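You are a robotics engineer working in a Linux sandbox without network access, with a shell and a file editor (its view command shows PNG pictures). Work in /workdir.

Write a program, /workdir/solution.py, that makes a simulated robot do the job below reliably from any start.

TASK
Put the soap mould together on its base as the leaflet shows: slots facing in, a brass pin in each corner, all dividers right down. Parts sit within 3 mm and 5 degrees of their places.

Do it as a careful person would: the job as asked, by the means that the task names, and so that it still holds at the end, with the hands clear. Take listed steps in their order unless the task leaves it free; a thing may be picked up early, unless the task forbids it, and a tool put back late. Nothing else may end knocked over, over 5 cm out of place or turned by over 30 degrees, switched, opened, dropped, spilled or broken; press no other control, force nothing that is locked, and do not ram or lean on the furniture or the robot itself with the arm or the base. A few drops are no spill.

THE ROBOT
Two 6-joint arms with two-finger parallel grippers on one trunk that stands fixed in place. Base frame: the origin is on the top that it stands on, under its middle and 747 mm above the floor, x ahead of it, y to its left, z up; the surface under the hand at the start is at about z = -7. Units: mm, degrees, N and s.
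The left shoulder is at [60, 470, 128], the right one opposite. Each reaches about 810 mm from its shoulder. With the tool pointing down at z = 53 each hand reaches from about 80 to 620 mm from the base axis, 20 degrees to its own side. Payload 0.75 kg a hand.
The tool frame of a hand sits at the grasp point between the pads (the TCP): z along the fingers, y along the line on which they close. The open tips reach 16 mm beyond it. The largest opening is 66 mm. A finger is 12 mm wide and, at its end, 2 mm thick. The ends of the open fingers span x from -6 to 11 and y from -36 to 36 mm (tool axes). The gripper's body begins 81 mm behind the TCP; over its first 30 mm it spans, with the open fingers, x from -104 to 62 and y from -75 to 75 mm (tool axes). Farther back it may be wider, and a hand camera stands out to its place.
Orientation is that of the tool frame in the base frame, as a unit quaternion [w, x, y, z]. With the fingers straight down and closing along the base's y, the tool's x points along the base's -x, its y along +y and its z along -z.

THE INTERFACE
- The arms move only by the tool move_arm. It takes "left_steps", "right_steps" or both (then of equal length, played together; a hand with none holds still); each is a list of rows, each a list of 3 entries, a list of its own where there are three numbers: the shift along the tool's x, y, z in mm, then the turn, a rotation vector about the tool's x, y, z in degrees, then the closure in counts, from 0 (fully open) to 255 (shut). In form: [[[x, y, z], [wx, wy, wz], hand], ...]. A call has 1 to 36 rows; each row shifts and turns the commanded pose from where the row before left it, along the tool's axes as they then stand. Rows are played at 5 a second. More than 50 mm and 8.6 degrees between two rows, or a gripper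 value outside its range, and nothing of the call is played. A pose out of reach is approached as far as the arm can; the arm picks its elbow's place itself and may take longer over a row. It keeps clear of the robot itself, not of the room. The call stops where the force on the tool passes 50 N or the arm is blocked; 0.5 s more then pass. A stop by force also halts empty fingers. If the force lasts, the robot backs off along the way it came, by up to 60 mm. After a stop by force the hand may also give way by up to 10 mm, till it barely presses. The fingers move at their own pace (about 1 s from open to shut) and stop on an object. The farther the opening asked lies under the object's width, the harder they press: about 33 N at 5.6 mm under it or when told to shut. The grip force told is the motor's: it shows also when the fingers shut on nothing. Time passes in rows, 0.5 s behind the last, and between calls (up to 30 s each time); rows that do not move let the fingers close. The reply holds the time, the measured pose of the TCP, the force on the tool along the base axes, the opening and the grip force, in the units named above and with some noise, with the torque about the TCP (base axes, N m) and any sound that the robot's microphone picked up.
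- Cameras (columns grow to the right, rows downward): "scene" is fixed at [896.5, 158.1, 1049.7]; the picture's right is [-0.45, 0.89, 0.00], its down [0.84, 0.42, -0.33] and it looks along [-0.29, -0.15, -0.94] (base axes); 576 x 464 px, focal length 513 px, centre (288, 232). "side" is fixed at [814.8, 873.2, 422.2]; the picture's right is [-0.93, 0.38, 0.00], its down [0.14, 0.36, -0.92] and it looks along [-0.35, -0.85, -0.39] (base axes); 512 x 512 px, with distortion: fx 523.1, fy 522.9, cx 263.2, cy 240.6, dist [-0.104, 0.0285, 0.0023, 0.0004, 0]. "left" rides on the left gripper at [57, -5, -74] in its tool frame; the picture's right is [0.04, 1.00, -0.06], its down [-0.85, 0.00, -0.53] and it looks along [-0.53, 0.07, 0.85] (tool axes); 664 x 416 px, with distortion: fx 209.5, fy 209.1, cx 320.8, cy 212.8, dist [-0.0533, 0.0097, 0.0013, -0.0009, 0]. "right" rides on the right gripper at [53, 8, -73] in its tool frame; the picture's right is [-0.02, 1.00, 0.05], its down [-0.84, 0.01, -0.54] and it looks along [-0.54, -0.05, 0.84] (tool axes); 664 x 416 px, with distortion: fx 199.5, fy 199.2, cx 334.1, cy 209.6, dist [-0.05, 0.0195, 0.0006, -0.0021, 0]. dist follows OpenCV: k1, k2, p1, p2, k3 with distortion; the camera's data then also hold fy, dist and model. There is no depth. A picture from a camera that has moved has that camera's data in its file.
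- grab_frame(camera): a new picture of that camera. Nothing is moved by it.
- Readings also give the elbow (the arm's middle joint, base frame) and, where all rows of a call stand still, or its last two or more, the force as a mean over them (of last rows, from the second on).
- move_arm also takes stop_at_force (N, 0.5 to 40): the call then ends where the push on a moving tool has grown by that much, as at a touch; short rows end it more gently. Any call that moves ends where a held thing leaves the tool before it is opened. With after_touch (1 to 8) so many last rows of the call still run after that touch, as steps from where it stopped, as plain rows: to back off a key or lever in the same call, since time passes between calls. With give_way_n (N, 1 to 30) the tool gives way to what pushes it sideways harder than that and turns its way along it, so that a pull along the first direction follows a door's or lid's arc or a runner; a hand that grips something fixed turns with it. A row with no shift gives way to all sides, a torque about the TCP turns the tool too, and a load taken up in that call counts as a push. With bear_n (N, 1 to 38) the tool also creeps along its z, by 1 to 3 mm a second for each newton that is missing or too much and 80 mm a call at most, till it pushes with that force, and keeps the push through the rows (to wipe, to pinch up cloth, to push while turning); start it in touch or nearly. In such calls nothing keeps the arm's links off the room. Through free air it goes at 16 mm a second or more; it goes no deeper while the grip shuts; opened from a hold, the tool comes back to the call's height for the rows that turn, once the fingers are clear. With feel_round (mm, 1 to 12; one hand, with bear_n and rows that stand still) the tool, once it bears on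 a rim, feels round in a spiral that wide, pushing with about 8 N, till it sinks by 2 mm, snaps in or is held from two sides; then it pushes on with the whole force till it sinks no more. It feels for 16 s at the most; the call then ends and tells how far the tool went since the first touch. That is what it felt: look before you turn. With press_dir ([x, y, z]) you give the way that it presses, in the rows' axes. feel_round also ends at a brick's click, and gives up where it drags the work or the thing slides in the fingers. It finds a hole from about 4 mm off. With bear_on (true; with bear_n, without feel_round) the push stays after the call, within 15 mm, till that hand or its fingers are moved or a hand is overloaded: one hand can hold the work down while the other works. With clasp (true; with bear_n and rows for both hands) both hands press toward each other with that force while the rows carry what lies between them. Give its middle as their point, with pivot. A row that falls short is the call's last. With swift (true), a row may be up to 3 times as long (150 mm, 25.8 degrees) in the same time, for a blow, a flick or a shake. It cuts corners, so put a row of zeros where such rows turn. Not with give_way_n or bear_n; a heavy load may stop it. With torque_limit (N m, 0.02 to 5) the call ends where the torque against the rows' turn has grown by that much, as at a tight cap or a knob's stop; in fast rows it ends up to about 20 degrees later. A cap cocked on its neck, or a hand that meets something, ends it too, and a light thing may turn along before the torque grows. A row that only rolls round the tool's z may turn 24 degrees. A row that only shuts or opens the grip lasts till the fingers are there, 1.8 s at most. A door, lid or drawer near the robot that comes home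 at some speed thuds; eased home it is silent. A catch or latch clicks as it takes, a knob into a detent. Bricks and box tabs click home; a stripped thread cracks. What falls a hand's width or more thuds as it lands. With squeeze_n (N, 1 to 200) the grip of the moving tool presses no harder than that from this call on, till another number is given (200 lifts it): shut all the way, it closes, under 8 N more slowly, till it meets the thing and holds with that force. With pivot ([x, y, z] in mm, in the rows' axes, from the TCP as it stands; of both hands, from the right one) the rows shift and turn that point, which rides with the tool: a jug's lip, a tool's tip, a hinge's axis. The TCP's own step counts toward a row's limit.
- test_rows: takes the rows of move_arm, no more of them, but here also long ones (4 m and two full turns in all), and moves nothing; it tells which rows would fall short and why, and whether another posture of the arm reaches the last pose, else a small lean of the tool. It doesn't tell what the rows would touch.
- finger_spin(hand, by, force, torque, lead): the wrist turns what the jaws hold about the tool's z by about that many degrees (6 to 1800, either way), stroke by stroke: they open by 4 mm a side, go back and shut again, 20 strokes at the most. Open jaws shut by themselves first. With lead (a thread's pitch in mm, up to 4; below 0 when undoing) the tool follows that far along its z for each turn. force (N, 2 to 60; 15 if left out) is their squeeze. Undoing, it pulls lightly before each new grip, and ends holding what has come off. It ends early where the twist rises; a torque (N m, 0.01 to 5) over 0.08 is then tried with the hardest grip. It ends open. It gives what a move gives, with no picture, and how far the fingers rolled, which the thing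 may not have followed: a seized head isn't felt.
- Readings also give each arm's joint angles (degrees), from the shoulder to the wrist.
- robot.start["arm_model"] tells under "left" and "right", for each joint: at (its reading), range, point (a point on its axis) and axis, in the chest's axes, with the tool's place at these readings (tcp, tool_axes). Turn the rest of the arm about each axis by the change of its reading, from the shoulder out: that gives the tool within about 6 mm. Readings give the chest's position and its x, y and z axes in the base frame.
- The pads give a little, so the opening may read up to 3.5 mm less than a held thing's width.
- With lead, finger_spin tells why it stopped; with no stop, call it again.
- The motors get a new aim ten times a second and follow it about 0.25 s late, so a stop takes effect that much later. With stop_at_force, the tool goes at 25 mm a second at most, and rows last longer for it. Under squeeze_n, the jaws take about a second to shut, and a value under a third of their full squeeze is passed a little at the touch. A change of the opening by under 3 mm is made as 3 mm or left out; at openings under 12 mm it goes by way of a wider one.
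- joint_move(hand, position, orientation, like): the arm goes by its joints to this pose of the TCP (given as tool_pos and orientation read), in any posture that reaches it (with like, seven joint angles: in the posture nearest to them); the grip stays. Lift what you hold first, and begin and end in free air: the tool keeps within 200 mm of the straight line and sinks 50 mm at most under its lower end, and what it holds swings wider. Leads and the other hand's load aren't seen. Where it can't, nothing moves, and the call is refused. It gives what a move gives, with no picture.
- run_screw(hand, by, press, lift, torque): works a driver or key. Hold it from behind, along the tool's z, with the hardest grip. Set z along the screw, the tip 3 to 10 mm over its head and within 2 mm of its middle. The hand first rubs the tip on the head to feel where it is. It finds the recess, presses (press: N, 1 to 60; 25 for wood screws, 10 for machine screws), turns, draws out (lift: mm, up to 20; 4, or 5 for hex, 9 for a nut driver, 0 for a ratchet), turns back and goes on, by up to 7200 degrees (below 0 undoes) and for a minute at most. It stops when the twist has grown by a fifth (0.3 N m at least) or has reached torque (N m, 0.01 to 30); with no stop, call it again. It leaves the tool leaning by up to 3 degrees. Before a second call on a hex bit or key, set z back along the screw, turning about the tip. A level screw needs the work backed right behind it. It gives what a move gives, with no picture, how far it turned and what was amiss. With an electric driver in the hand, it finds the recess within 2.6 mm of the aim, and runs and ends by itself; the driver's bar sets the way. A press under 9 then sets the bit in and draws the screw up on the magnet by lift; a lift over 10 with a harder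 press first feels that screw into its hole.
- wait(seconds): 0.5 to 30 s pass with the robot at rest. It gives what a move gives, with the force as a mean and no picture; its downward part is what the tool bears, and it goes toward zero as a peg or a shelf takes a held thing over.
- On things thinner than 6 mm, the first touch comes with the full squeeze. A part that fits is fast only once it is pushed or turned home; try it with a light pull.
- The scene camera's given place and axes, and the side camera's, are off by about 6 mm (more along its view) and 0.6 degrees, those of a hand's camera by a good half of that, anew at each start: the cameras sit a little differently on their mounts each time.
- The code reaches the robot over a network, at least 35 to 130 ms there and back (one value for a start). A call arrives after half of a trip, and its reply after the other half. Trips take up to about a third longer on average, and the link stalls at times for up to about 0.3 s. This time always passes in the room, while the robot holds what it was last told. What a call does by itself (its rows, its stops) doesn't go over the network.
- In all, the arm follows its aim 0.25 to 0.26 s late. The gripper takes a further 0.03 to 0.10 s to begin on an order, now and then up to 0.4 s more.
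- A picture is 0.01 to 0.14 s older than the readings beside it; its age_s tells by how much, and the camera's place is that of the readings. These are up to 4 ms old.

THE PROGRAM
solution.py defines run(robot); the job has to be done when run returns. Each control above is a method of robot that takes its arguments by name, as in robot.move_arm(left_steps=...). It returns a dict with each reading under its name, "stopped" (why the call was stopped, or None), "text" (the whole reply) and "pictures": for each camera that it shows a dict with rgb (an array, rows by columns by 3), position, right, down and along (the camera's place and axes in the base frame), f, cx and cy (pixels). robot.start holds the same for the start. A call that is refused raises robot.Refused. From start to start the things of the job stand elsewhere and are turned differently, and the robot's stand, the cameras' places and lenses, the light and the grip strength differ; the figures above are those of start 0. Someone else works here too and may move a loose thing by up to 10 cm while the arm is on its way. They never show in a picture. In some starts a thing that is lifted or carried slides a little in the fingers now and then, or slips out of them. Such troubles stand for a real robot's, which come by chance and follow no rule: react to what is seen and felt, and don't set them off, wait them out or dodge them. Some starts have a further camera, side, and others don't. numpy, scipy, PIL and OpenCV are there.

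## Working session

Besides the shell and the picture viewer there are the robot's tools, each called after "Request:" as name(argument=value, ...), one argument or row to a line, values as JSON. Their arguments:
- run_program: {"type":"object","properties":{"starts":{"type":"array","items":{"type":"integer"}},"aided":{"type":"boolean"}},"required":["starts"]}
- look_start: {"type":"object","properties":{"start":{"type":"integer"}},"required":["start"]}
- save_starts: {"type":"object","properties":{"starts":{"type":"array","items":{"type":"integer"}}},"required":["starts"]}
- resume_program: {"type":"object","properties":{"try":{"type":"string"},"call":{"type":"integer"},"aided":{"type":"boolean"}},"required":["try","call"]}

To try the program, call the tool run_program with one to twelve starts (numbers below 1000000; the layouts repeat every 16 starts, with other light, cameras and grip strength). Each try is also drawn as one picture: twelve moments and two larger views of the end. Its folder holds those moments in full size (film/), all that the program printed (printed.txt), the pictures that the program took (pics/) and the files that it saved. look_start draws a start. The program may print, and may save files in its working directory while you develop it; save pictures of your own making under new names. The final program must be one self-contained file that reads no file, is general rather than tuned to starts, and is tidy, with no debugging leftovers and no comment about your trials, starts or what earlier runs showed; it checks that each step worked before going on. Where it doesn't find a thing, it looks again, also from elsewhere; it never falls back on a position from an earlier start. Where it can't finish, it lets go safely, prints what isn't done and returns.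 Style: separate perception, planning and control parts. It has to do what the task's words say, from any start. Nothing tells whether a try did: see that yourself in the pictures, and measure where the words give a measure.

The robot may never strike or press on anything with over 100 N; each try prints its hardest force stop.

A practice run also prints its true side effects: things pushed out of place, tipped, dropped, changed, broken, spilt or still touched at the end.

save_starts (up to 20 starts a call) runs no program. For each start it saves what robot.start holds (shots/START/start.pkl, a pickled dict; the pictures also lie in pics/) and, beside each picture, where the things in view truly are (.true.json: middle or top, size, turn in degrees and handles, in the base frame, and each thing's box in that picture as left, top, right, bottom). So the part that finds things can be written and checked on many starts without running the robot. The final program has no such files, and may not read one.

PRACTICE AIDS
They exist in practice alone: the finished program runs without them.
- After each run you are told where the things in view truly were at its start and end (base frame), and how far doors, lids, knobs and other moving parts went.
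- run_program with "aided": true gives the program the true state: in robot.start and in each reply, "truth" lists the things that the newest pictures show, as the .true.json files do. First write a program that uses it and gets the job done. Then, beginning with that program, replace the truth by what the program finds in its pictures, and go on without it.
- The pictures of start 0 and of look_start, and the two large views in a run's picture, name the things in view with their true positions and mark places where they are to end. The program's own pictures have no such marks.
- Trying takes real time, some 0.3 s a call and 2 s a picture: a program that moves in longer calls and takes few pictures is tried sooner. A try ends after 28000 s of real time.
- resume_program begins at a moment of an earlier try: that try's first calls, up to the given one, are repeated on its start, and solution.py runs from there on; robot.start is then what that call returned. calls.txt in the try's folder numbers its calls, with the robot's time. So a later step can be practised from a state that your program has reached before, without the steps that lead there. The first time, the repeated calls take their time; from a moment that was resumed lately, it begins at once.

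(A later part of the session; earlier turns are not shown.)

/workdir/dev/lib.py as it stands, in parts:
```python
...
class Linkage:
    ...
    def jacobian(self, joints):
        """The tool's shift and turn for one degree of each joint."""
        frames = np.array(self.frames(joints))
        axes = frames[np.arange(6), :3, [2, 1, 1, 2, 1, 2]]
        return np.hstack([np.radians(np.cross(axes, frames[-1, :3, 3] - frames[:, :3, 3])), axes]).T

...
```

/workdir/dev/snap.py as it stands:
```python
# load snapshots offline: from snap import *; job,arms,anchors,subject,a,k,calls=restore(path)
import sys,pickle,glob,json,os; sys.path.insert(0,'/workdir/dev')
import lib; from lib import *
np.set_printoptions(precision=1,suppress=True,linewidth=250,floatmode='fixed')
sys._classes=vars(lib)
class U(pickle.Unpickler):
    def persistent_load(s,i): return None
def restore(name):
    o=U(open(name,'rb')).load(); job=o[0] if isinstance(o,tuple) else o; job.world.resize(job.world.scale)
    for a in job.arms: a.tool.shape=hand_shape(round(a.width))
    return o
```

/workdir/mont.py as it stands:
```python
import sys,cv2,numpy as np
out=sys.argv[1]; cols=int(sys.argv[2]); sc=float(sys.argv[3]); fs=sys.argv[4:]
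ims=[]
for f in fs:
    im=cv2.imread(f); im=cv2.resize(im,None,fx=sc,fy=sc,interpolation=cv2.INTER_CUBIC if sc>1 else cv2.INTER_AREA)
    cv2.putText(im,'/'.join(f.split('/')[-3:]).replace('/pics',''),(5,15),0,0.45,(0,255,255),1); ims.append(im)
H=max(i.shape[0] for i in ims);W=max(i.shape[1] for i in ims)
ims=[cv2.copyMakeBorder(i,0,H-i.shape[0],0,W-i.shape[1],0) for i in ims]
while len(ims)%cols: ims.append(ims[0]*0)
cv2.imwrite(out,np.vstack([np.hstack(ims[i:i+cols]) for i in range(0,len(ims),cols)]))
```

View /workdir/v/a.png

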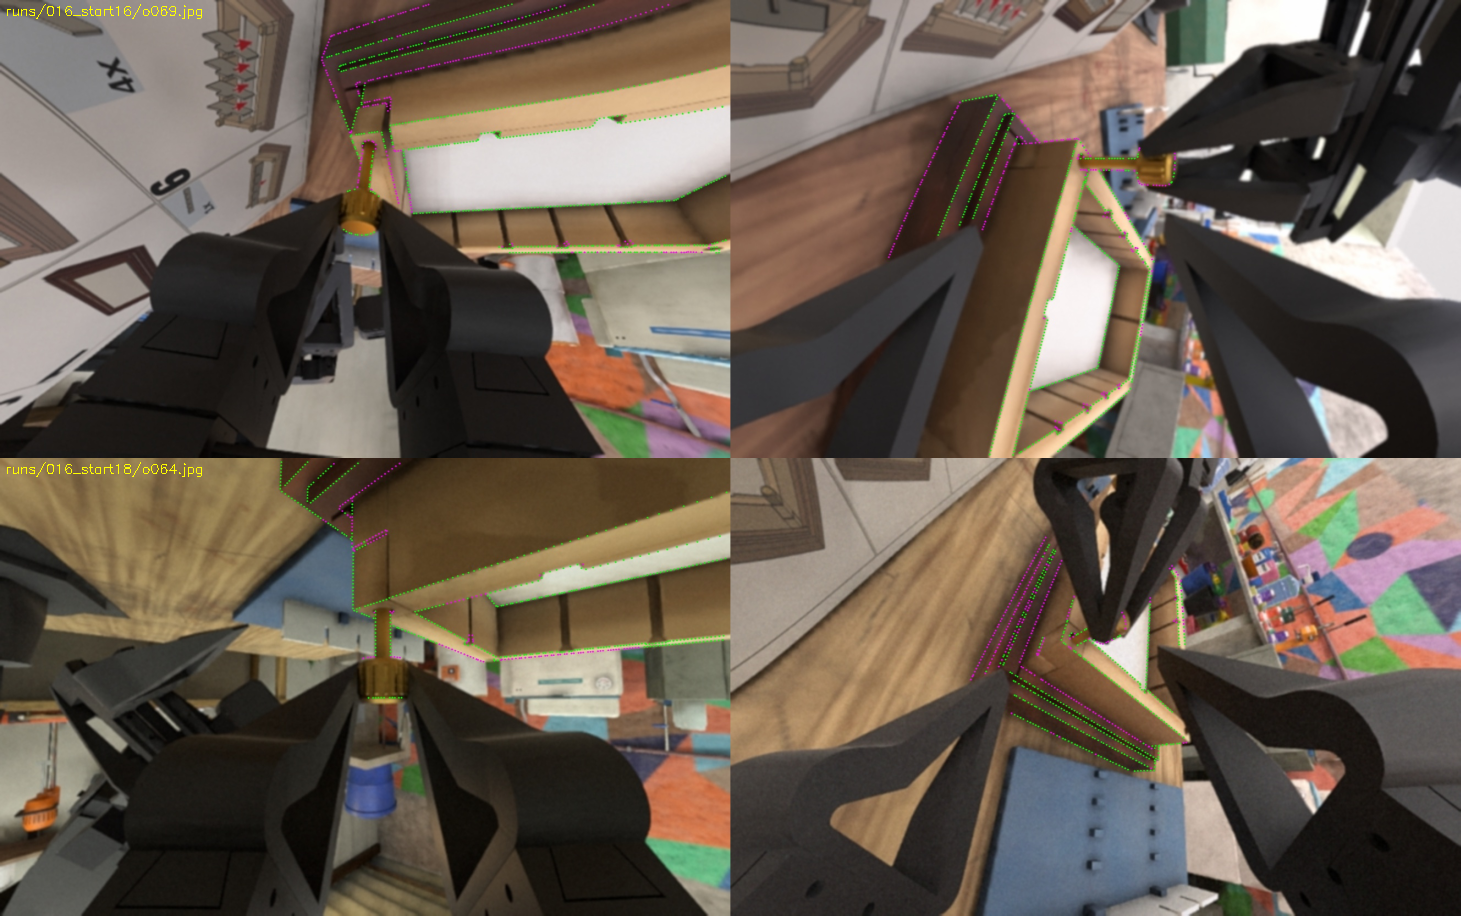

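```bash
cd /workdir/dev; export OMP_NUM_THREADS=1 OPENBLAS_NUM_THREADS=1; python - <<'EOF'
from snap import *
np.set_printoptions(precision=2)
for n in list(range(60,70))+[74,75,81,82,83]:
    job,arms,*_=restore(f'/workdir/runs/016_start16/s{n:03d}.pkl'); a=arms[0]
    print(n,a.reading,'cmd-rd',a.command-a.reading,'dr',a.drift,a.way.astype(int))
print(a.linkage.jacobian(a.joints)[:3])
EOF
ls /workdir/dev
```

```text
60 [-58.75  37.95  45.94  -3.11  79.37   5.10] cmd-rd [-0.25 -2.68 -0.47  0.10 -0.05 -0.14] dr [-0.04  0.10 -0.14  0.11  0.07 -0.13] [-1 -1  1 -1 -1  1]
61 [-58.73  33.41  57.37  -3.83  68.04   5.47] cmd-rd [-0.22 -0.54 -1.45  0.28  0.66 -0.41] dr [-0.07 -0.10 -0.21  0.13  0.12 -0.18] [-1  1 -1  1  1 -1]
62 [-58.71  34.02  55.47  -3.71  70.04   5.45] cmd-rd [ 0.12 -0.11 -1.20 -0.11  0.45  0.08] dr [-0.03  0.26 -0.28  0.08  0.25 -0.14] [ 1  1 -1 -1  1  1]
63 [-58.69  34.00  56.14  -3.93  69.31   5.38] cmd-rd [ 0.12 -2.81 -0.04  0.18 -0.40 -0.07] dr [-0.05  0.12  0.15  0.15 -0.23 -0.03] [ 1 -1  1  1 -1 -1]
64 [-58.85  33.81  57.57  -3.70  67.14   5.40] cmd-rd [-0.15  0.52  0.03  0.35  0.14  0.35] dr [-0.05  0.12  0.15  0.15 -0.23 -0.03] [-1  1  1  1 -1  1]
65 [-58.97  34.73  55.23  -3.39  69.54   4.99] cmd-rd [-0.03 -0.40 -1.03  0.02  0.12  0.04] dr [-0.05  0.12  0.15  0.15 -0.23 -0.03] [-1  1 -1  1  1 -1]
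66 [-59.08  34.80  54.78  -2.72  71.16   5.16] cmd-rd [ 0.15 -2.89 -0.43  0.31  0.13 -0.18] dr [ 0.05 -0.03  0.07  0.13 -0.12 -0.01] [ 1 -1  1  1  1 -1]
67 [-59.01  33.53  56.87  -2.90  68.94   5.17] cmd-rd [-0.14 -2.78 -0.56  0.32  0.04 -0.03] dr [ 0.04 -0.07 -0.02  0.15 -0.03  0.05] [-1 -1  1  1 -1 -1]
68 [-59.08  33.75  59.32  -3.20  66.12   5.95] cmd-rd [-0.08 -0.73  0.30  0.06 -0.72 -0.08] dr [ 0.04 -0.07 -0.02  0.15 -0.03  0.05] [-1  1  1 -1 -1  1]
69 [-59.25  31.74  67.24  -3.21  55.03   5.99] cmd-rd [-0.10  2.38  0.57  0.06  0.24  0.04] dr [ 0.04 -0.07 -0.02  0.15 -0.03  0.05] [-1  1  1 -1 -1  1]
74 [-59.17  27.50  69.00  -2.70  55.29   5.88] cmd-rd [ 0.26 -0.54 -0.66  0.01 -0.10  0.12] dr [ 0.04 -0.10  0.13  0.12 -0.12  0.15] [ 1  1 -1  1  1 -1]
75 [-59.04  27.63  71.45  -3.22  52.35   6.28] cmd-rd [ 0.23 -0.22 -0.09 -0.01 -0.15  0.34] dr [ 0.04 -0.10  0.13  0.12 -0.12  0.15] [ 1  1  1 -1 -1  1]
81 [-59.16  26.70  71.21  -2.23  52.40   5.89] cmd-rd [ 0.30 -0.46 -1.03 -0.41 -0.17  0.64] dr [ 0.11 -0.02 -0.04 -0.12 -0.22  0.36] [ 1  1 -1 -1  1  1]
82 [-58.94  27.54  69.11  -2.83  54.41   6.17] cmd-rd [-0.04 -0.18 -1.18 -0.00  0.40  0.14] dr [ 0.13  0.18 -0.21 -0.16  0.13  0.36] [-1  1 -1  1  1 -1]
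83 [-58.94  27.79  71.78  -3.31  51.38   6.68] cmd-rd [-0.05 -0.39  0.27 -0.01 -1.14  0.31] dr [ 0.13  0.18 -0.21 -0.16  0.13  0.36] [-1  1  1 -1 -1  1]
[[  8.92   0.16  -1.95   2.29  -1.61   0.00]
 [  5.09  -0.27   3.33   1.37   2.54  -0.00]
 [ -0.00 -10.27  -6.94  -0.12  -1.77   0.00]]
__pycache__
colstats.py
fitctl.py
fitctl2.py
fitfinger.py
fitgeo.py
fitgeo2.py
fitkin.py
kin.py
lib.py
ortho.py
pincases.py
plot.py
pshapes.py
snap.py
sv.py
t_cal.py
t_clip.py
t_ctl.py
t_dry.py
t_leaf.py
t_mask.py
t_parts.py
t_pinpick.py
t_pinshow.py
t_reach.py
t_show.py
t_stands.py
t_top.py
trace_body.py
truth.py
util.py
z_ctl.py
z_probe.py
z_survey.py
z_trace.py
```

```bash
cd /workdir && awk '/FETCH long div/{f=1} f{print} /TROUBLE/{if(f)exit}' runs/016_start19/log.txt | grep -v "TAKE\|POST_W\|DELIV\|FETCH\|PICK cost"| cut -c11-140 | sed 's/ r [0-9 ]*/ /'
```

```text
   PICK right long divider@[505.7 -243.8 21.7] g(pad[-42.3 0.0 27.3] z[0.5 0.0 -0.9] x[0.9 -0.0 0.5] w3.8)
    o091 ev 0.94 0.78 d [0.1 1.3 0.3 -1.2 0.4 -0.2] 
    o092 ev 0.88 0.73 d [0.2 0.4 0.0 -0.1 0.1 -0.0] 
      width 2.80 inhand [1.1 0.0 0.5 -0.0 -0.0 0.0]
    o093 ev 0.89 0.93 d [-0.1 -0.3 -0.8 -0.1 -0.2 -0.0] 
  HAND_OVER right left [390.0 0.0 141.3]/100/0 g(pad[42.3 0.0 27.3] z[-0.5 0.0 -0.9] x[-0.9 0.0 0.5] w3.8)
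   o094 ev 0.51 0.62 d [-0.0 -0.1 0.0 -0.1 0.0 0.0] 
   o095 ev 0.53 0.65 d [0.0 0.0 -0.4 0.0 -0.1 0.0] 
     width 2.80 inhand [1.2 0.0 -0.7 0.0 0.2 0.0]
   o096 ev 0.61 0.73 d [-0.2 -0.1 0.3 -0.0 -0.1 -0.1] 
  INSERT left seat(long divider 0,0)
     dist [176, 185] q [-56.7 27.8 78.4 23.8 52.8 129.1]
   o097 ev 0.56 0.66 d [0.0 0.1 2.2 -0.8 -0.0 -0.4] rel [0.6 -0.9 48.7 -0.6 0.3 -0.2]
   o098 ev 0.60 0.65 d [-0.2 0.1 -0.0 0.1 0.2 0.2] rel [-1.3 -0.8 46.1 0.2 1.7 0.0]
   o099 ev 0.69 0.68 d [0.0 -0.0 -0.4 0.1 -0.1 0.3] rel [1.9 -0.7 29.1 0.2 -0.0 0.1]
   o100 ev 0.76 0.68 d [-0.3 -0.4 0.5 0.3 -0.1 -0.4] rel [1.4 -0.7 0.7 0.4 -0.3 -0.0]
   press -3.00 moved [-0.1 0.2 0.0]
   o101 ev 0.76 0.68 d [0.2 0.1 -0.2 -0.3 0.0 -0.1] rel [1.4 -0.5 0.5 0.3 -0.3 -0.1]
   o102 ev 0.80 0.68 d [-0.2 -0.0 0.3 -0.6 -0.1 -0.1] rel [1.2 -0.7 0.8 -0.2 -0.4 -0.2]
   PICK left cross divider@[444.2 320.2 30.5] g(pad[0.0 0.0 45.2] z[0.0 0.0 -1.0] x[-1.0 0.0 -0.0] w3.8)
    o103 ev 0.83 0.78 d [-0.0 0.0 -0.1 0.2 0.1 0.0] 
    o104 ev 0.83 0.79 d [-0.0 -0.1 0.0 -0.1 0.1 -0.0] 
      width 3.20 inhand [0.1 0.0 -0.9 0.0 0.1 0.0]
    o105 ev 0.88 0.92 d [-0.0 -0.1 0.1 0.2 -0.2 -0.1] 
  INSERT left seat(cross divider -68,0)
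     dist [185, 224] q [-50.5 43.1 42.1 -0.3 94.7 -123.9]
   o106 ev 0.69 0.68 d [0.3 0.1 0.6 1.0 -0.2 0.2] rel [-2.5 -1.2 51.8 -1.3 -0.1 -0.4]
   o107 ev 0.66 0.73 d [-0.0 0.1 0.1 0.1 -0.0 -0.0] rel [-2.3 0.5 45.2 -0.0 3.1 -0.4]
   o108 ev 0.68 0.71 d [-0.2 -0.1 -0.2 -0.2 0.1 0.0] rel [-0.1 0.4 26.4 0.3 0.1 -0.4]
   o109 ev 0.79 0.68 d [-0.0 -0.1 0.0 -0.3 -0.0 0.2] rel [0.2 -0.1 1.4 -0.5 -0.1 -0.2]
   press -3.00 moved [-0.2 0.1 -0.1]
   o110 ev 0.76 0.67 d [0.1 0.0 0.1 -0.2 -0.0 -0.1] rel [0.4 0.4 1.0 -0.6 -0.4 -0.3]
   o111 ev 0.90 0.74 d [-0.1 -0.6 0.1 -0.3 0.0 0.2] rel [0.2 -0.3 1.1 -0.9 -0.4 -0.1]
   PICK left cross divider@[334.1 297.5 30.4] g(pad[35.8 0.0 29.2] z[-0.2 0.0 -1.0] x[-1.0 0.0 0.2] w3.8)
    o112 ev 0.97 0.77 d [-0.3 -0.2 0.0 0.0 -0.2 0.3] 
    o113 ev 0.97 0.77 d [-0.0 0.1 -0.0 -0.0 0.1 -0.1] 
      width 2.40 inhand [-0.1 0.0 0.1 0.0 0.1 0.0]
    o114 ev 0.47 0.57 d [-0.3 -0.1 -0.3 0.1 0.6 -0.1] 
  INSERT left seat(cross divider -23,0)
     dist [174, 225] q [-42.1 43.3 44.6 -8.5 87.9 -115.2]
   o115 ev 0.64 0.69 d [0.1 0.4 0.4 0.5 -0.2 0.0] rel [-1.5 0.5 55.9 -0.9 -0.4 -0.3]
   o116 ev 0.75 0.65 d [0.2 -0.3 -0.1 -0.6 -0.1 -0.0] rel [-2.2 0.6 47.0 0.5 2.8 -0.1]
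   o117 ev 0.79 0.64 d [0.2 0.2 -0.2 0.2 0.1 0.5] rel [-2.1 2.1 45.1 -0.2 3.1 -0.7]
   o118 ev 0.79 0.66 d [-0.3 -0.2 0.2 -0.3 -0.0 -0.2] rel [-3.4 -0.3 45.8 0.3 3.1 -0.3]
   o119 ev 0.76 0.67 d [0.2 0.3 -0.2 0.3 0.1 0.1] rel [-0.8 0.6 27.3 -0.5 0.3 -0.5]
   o120 ev 0.76 0.63 d [0.4 -0.1 -0.1 -0.2 -0.1 -0.1] rel [-0.8 0.1 1.8 -0.2 0.1 -0.4]
   press -3.00 moved [-0.2 -0.0 -0.1]
   o121 ev 0.81 0.63 d [0.1 -0.1 -0.3 -0.1 -0.1 -0.0] rel [-0.7 0.2 1.4 -0.2 -0.0 -0.5]
   o122 ev 0.89 0.68 d [-0.0 0.1 -0.0 -0.1 -0.2 0.2] rel [-0.6 0.2 1.4 -0.3 -0.2 -0.2]
   PICK left cross divider@[414.2 321.2 30.3] g(pad[-35.8 0.0 29.2] z[0.5 0.0 -0.9] x[0.9 -0.0 0.5] w3.8)
    o123 ev 1.00 0.82 d [0.1 0.1 0.2 -0.2 -0.2 -0.1] 
    o124 ev 0.97 0.86 d [0.1 -0.1 0.0 -0.0 0.1 -0.0] 
      width 2.80 inhand [-0.5 0.0 -0.1 0.0 0.1 0.0]
    o125 ev 0.60 0.66 d [-0.0 -0.1 -0.0 -0.1 -0.0 -0.1] 
  INSERT left seat(cross divider 23,0)
     dist [186, 231] q [-33.9 47.5 41.3 -28.8 82.1 -104.9]
   o126 ev 0.64 0.76 d [0.4 0.3 0.6 0.0 -0.6 -0.2] rel [-1.6 0.9 59.7 -1.0 -0.7 -0.2]
   o127 ev 0.64 0.74 d [-0.4 -0.0 -0.0 -0.2 -0.0 -0.1] rel [-2.8 -0.2 43.4 0.2 2.9 -0.1]
   o128 ev 0.75 0.75 d [-0.0 -0.1 -0.0 0.1 0.2 0.1] rel [-2.9 0.0 45.4 -0.2 3.4 -0.0]
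   o129 ev 0.76 0.76 d [0.1 0.5 -0.7 0.5 -0.4 -0.2] rel [-0.7 0.4 28.4 -0.4 -0.2 0.2]
   o130 ev 0.61 0.70 d [0.1 -0.5 -0.4 0.1 -0.1 -0.0] rel [-0.5 -0.2 2.2 0.1 0.4 0.0]
   press -3.00 moved [-0.4 1.0 -0.1]
   o131 ev 0.67 0.73 d [0.0 0.2 -0.0 -0.7 -0.2 -0.2] rel [0.2 0.6 2.1 -0.3 0.2 -0.0]
   press -6.00 moved [1.0 0.6 -0.1]
   o132 ev 0.64 0.68 d [-0.0 -0.2 -0.5 0.1 -0.5 -0.1] rel [1.1 -0.2 1.7 0.1 -0.1 0.1]
   o133 ev 0.74 0.74 d [-0.8 0.4 -0.5 -0.1 -0.2 -0.3] rel [0.4 0.1 1.2 -0.0 -0.4 -0.1]
   PICK left cross divider@[372.5 313.7 30.5] g(pad[0.0 0.0 45.2] z[-0.6 0.0 -0.8] x[0.8 -0.0 -0.6] w3.8)
    o134 ev 0.92 0.86 d [-0.0 -1.0 0.0 0.5 -0.3 0.2] 
    o135 ev 0.91 0.84 d [-0.1 -0.1 -0.0 0.1 -0.0 -0.0] 
      width 2.80 inhand [-0.8 0.0 -0.1 -0.0 -0.2 -0.0]
    o136 ev 0.17 0.27 d [1.2 -0.2 -0.3 -0.0 -3.7 -0.3] 
  HAND_OVER left right [450.0 0.0 132.9]/100/0 g(pad[-35.8 0.0 29.2] z[0.6 0.0 -0.8] x[0.8 -0.0 0.6] w3.8)
   o137 ev 0.44 0.56 d [-1.2 0.2 0.5 0.5 1.4 0.3] 
   o138 ev 0.55 0.61 d [0.0 -0.0 0.1 -0.0 2.3 0.3] 
     width 2.80 inhand [-0.1 -0.0 -1.2 0.0 -0.1 0.0]
   o139 ev 0.67 0.76 d [0.1 -0.2 -0.3 -0.6 0.5 -0.1] 
  INSERT right seat(cross divider 68,0)
     dist [174, 178] q [36.7 38.5 63.2 31.0 49.4 128.8]
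   o140 ev 0.46 0.80 d [-0.4 -0.4 1.5 -0.2 -0.2 0.2] rel [1.3 0.2 51.4 -0.0 0.0 -0.5]
   o141 ev 0.46 0.79 d [-0.1 0.0 -0.2 -0.0 -0.1 -0.0] rel [-2.9 0.2 46.4 -0.2 3.2 -0.1]
   o142 ev 0.38 0.79 d [0.3 0.0 -0.2 0.0 0.3 0.1] rel [-0.1 -0.0 28.3 0.2 -0.3 -0.6]
   o143 ev 0.58 0.78 d [-0.1 -0.1 0.2 -0.2 0.2 0.1] rel [0.5 0.4 3.6 -0.3 -0.3 0.0]
   press -3.00 moved [0.1 0.0 0.0]
   o144 ev 0.56 0.77 d [0.1 -0.0 -0.1 -0.0 -0.0 0.0] rel [0.6 0.3 3.7 -0.4 -0.4 0.1]
   press -6.00 moved [-0.0 -0.0 -0.1]
   o145 ev 0.56 0.78 d [0.0 0.0 -0.0 0.0 0.0 0.0] rel [0.6 0.2 3.6 -0.4 -0.4 0.0]
   press -12.00 moved [-0.1 0.0 0.0]
   o146 ev 0.58 0.77 d [-0.1 -0.0 0.1 -0.0 0.1 -0.1] rel [0.4 0.4 3.5 -0.4 -0.1 0.1]
   o147 ev 0.43 0.77 d [-0.4 -0.3 0.5 0.1 -0.0 0.2] rel [-0.1 -0.4 48.2 0.2 0.2 -0.1]
   o148 ev 0.36 0.76 d [0.3 0.0 0.3 -0.1 0.1 -0.2] rel [1.9 0.4 46.1 -0.0 -3.4 -0.2]
   o149 ev 0.43 0.77 d [0.0 -0.2 -0.6 0.3 -0.1 0.5] rel [0.2 -0.1 30.7 0.4 -0.2 -0.5]
   o150 ev 0.58 0.78 d [-0.1 -0.3 0.2 -0.4 -0.1 0.2] rel [0.5 0.2 4.5 -0.5 -0.8 -0.3]
   press -3.00 moved [0.3 0.1 -0.1]
   o151 ev 0.67 0.78 d [0.0 -0.0 0.0 -0.1 0.0 0.0] rel [0.6 -0.2 4.6 -0.7 -1.0 -0.4]
   press -6.00 moved [-0.1 -0.1 0.2]
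   o152 ev 0.69 0.78 d [-0.0 0.0 -0.0 -0.0 0.1 0.1] rel [0.5 -0.4 5.0 -0.7 -1.2 -0.5]
   press -12.00 moved [0.1 0.2 -0.2]
   o153 ev 0.67 0.77 d [0.0 0.0 -0.0 0.0 0.0 0.0] rel [0.7 -0.4 4.8 -0.7 -1.2 -0.6]
   o154 ev 0.42 0.79 d [-0.4 -0.3 0.5 0.0 0.0 0.2] rel [-0.1 -1.8 48.2 -0.3 -0.8 -0.7]
   o155 ev 0.42 0.78 d [0.0 -0.0 0.0 -0.0 -0.1 0.0] rel [-4.6 1.0 45.7 0.1 3.4 -0.4]
   o156 ev 0.44 0.78 d [0.3 -0.0 -0.2 0.0 0.4 0.2] rel [-1.6 0.3 28.5 0.1 -0.4 -0.9]
   o157 ev 0.64 0.78 d [-0.1 -0.1 0.0 -0.2 0.2 0.2] rel [0.5 0.5 4.2 -0.5 -0.6 -0.1]
   press -3.00 moved [0.1 0.2 -0.2]
   o158 ev 0.53 0.77 d [0.0 -0.0 -0.0 -0.1 0.0 0.1] rel [0.7 0.3 4.2 -0.6 -0.8 -0.2]
   press -6.00 moved [0.1 0.1 -0.0]
   o159 ev 0.52 0.77 d [0.0 0.0 -0.0 0.0 0.0 0.0] rel [0.7 0.2 4.2 -0.7 -0.8 -0.3]
   press -12.00 moved [-0.0 0.1 0.0]
   o160 ev 0.59 0.77 d [-0.0 0.0 -0.1 -0.0 0.1 0.1] rel [0.6 0.1 4.1 -0.7 -0.8 -0.3]
   o161 ev 0.45 0.77 d [-0.4 -0.3 0.4 -0.0 -0.0 0.2] rel [0.5 0.6 48.3 -0.4 -0.4 -0.2]
   o162 ev 0.47 0.78 d [0.0 -0.0 0.1 -0.1 -0.1 0.0] rel [0.2 2.6 45.2 0.2 -3.2 -0.6]
   o163 ev 0.39 0.77 d [0.3 -0.1 -0.5 0.2 0.1 0.3] rel [-0.5 0.5 30.6 -0.1 -0.6 -0.6]
   o164 ev 0.68 0.78 d [-0.2 -0.2 0.3 -0.2 -0.0 0.1] rel [-0.2 0.2 4.9 -0.6 -0.5 -0.4]
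   press -3.00 moved [0.1 0.4 -0.3]
   o165 ev 0.68 0.78 d [0.1 -0.0 -0.0 -0.1 -0.0 0.1] rel [0.3 0.2 4.9 -0.7 -0.7 -0.4]
   press -6.00 moved [-0.0 -0.0 0.1]
   o166 ev 0.68 0.78 d [0.1 -0.0 -0.0 -0.0 0.1 0.0] rel [0.2 0.1 5.0 -0.7 -0.9 -0.5]
   press -12.00 moved [0.0 0.1 -0.1]
   o167 ev 0.69 0.78 d [-0.0 -0.0 0.0 0.0 0.0 0.0] rel [0.4 -0.0 5.0 -0.7 -0.9 -0.5]
   o168 ev 0.46 0.77 d [-0.4 -0.3 0.6 0.0 -0.1 0.2] rel [-0.3 0.4 49.1 -0.4 -0.7 -0.5]
   TROUBLE the cross divider does not go in
```

```bash
cd /workdir && python mont.py v/a.png 1 0.7 runs/016_start19/o141.jpg runs/016_start19/o146.jpg
```

```text
(no output)
```

View /workdir/v/a.png

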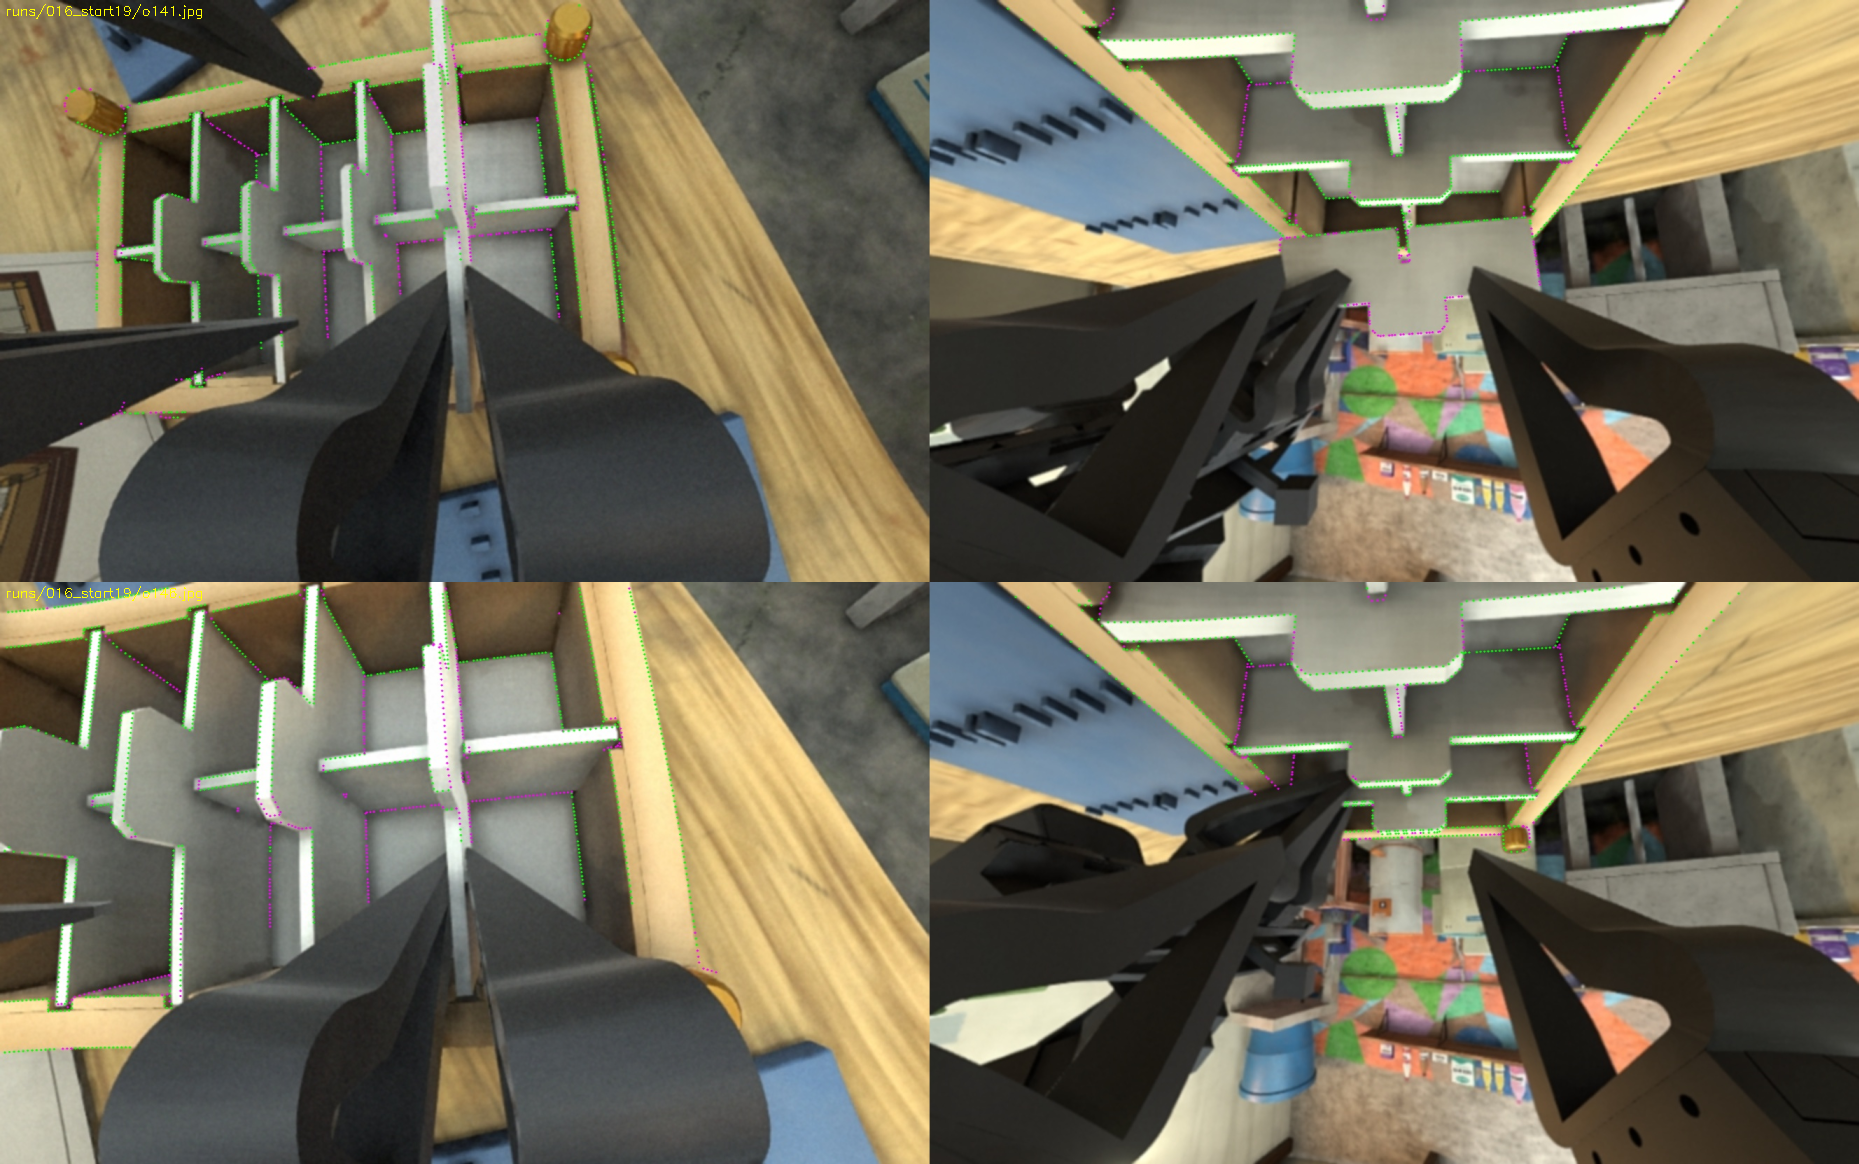

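```bash
cd /workdir && wc -l src/* && cat src/a_geometry.py src/b_models.py
```

```text
      0 src/__pycache__
    201 src/a_geometry.py
    201 src/b_models.py
    358 src/c_vision.py
    118 src/d_calibration.py
    286 src/e_finding.py
    113 src/f_world.py
     92 src/f_world2.py
    196 src/g_planning.py
    318 src/g_planning2.py
    188 src/h_control.py
    211 src/i_skills.py
    162 src/j_job.py
   2444 totalwc: src/__pycache__: Is a directory
```

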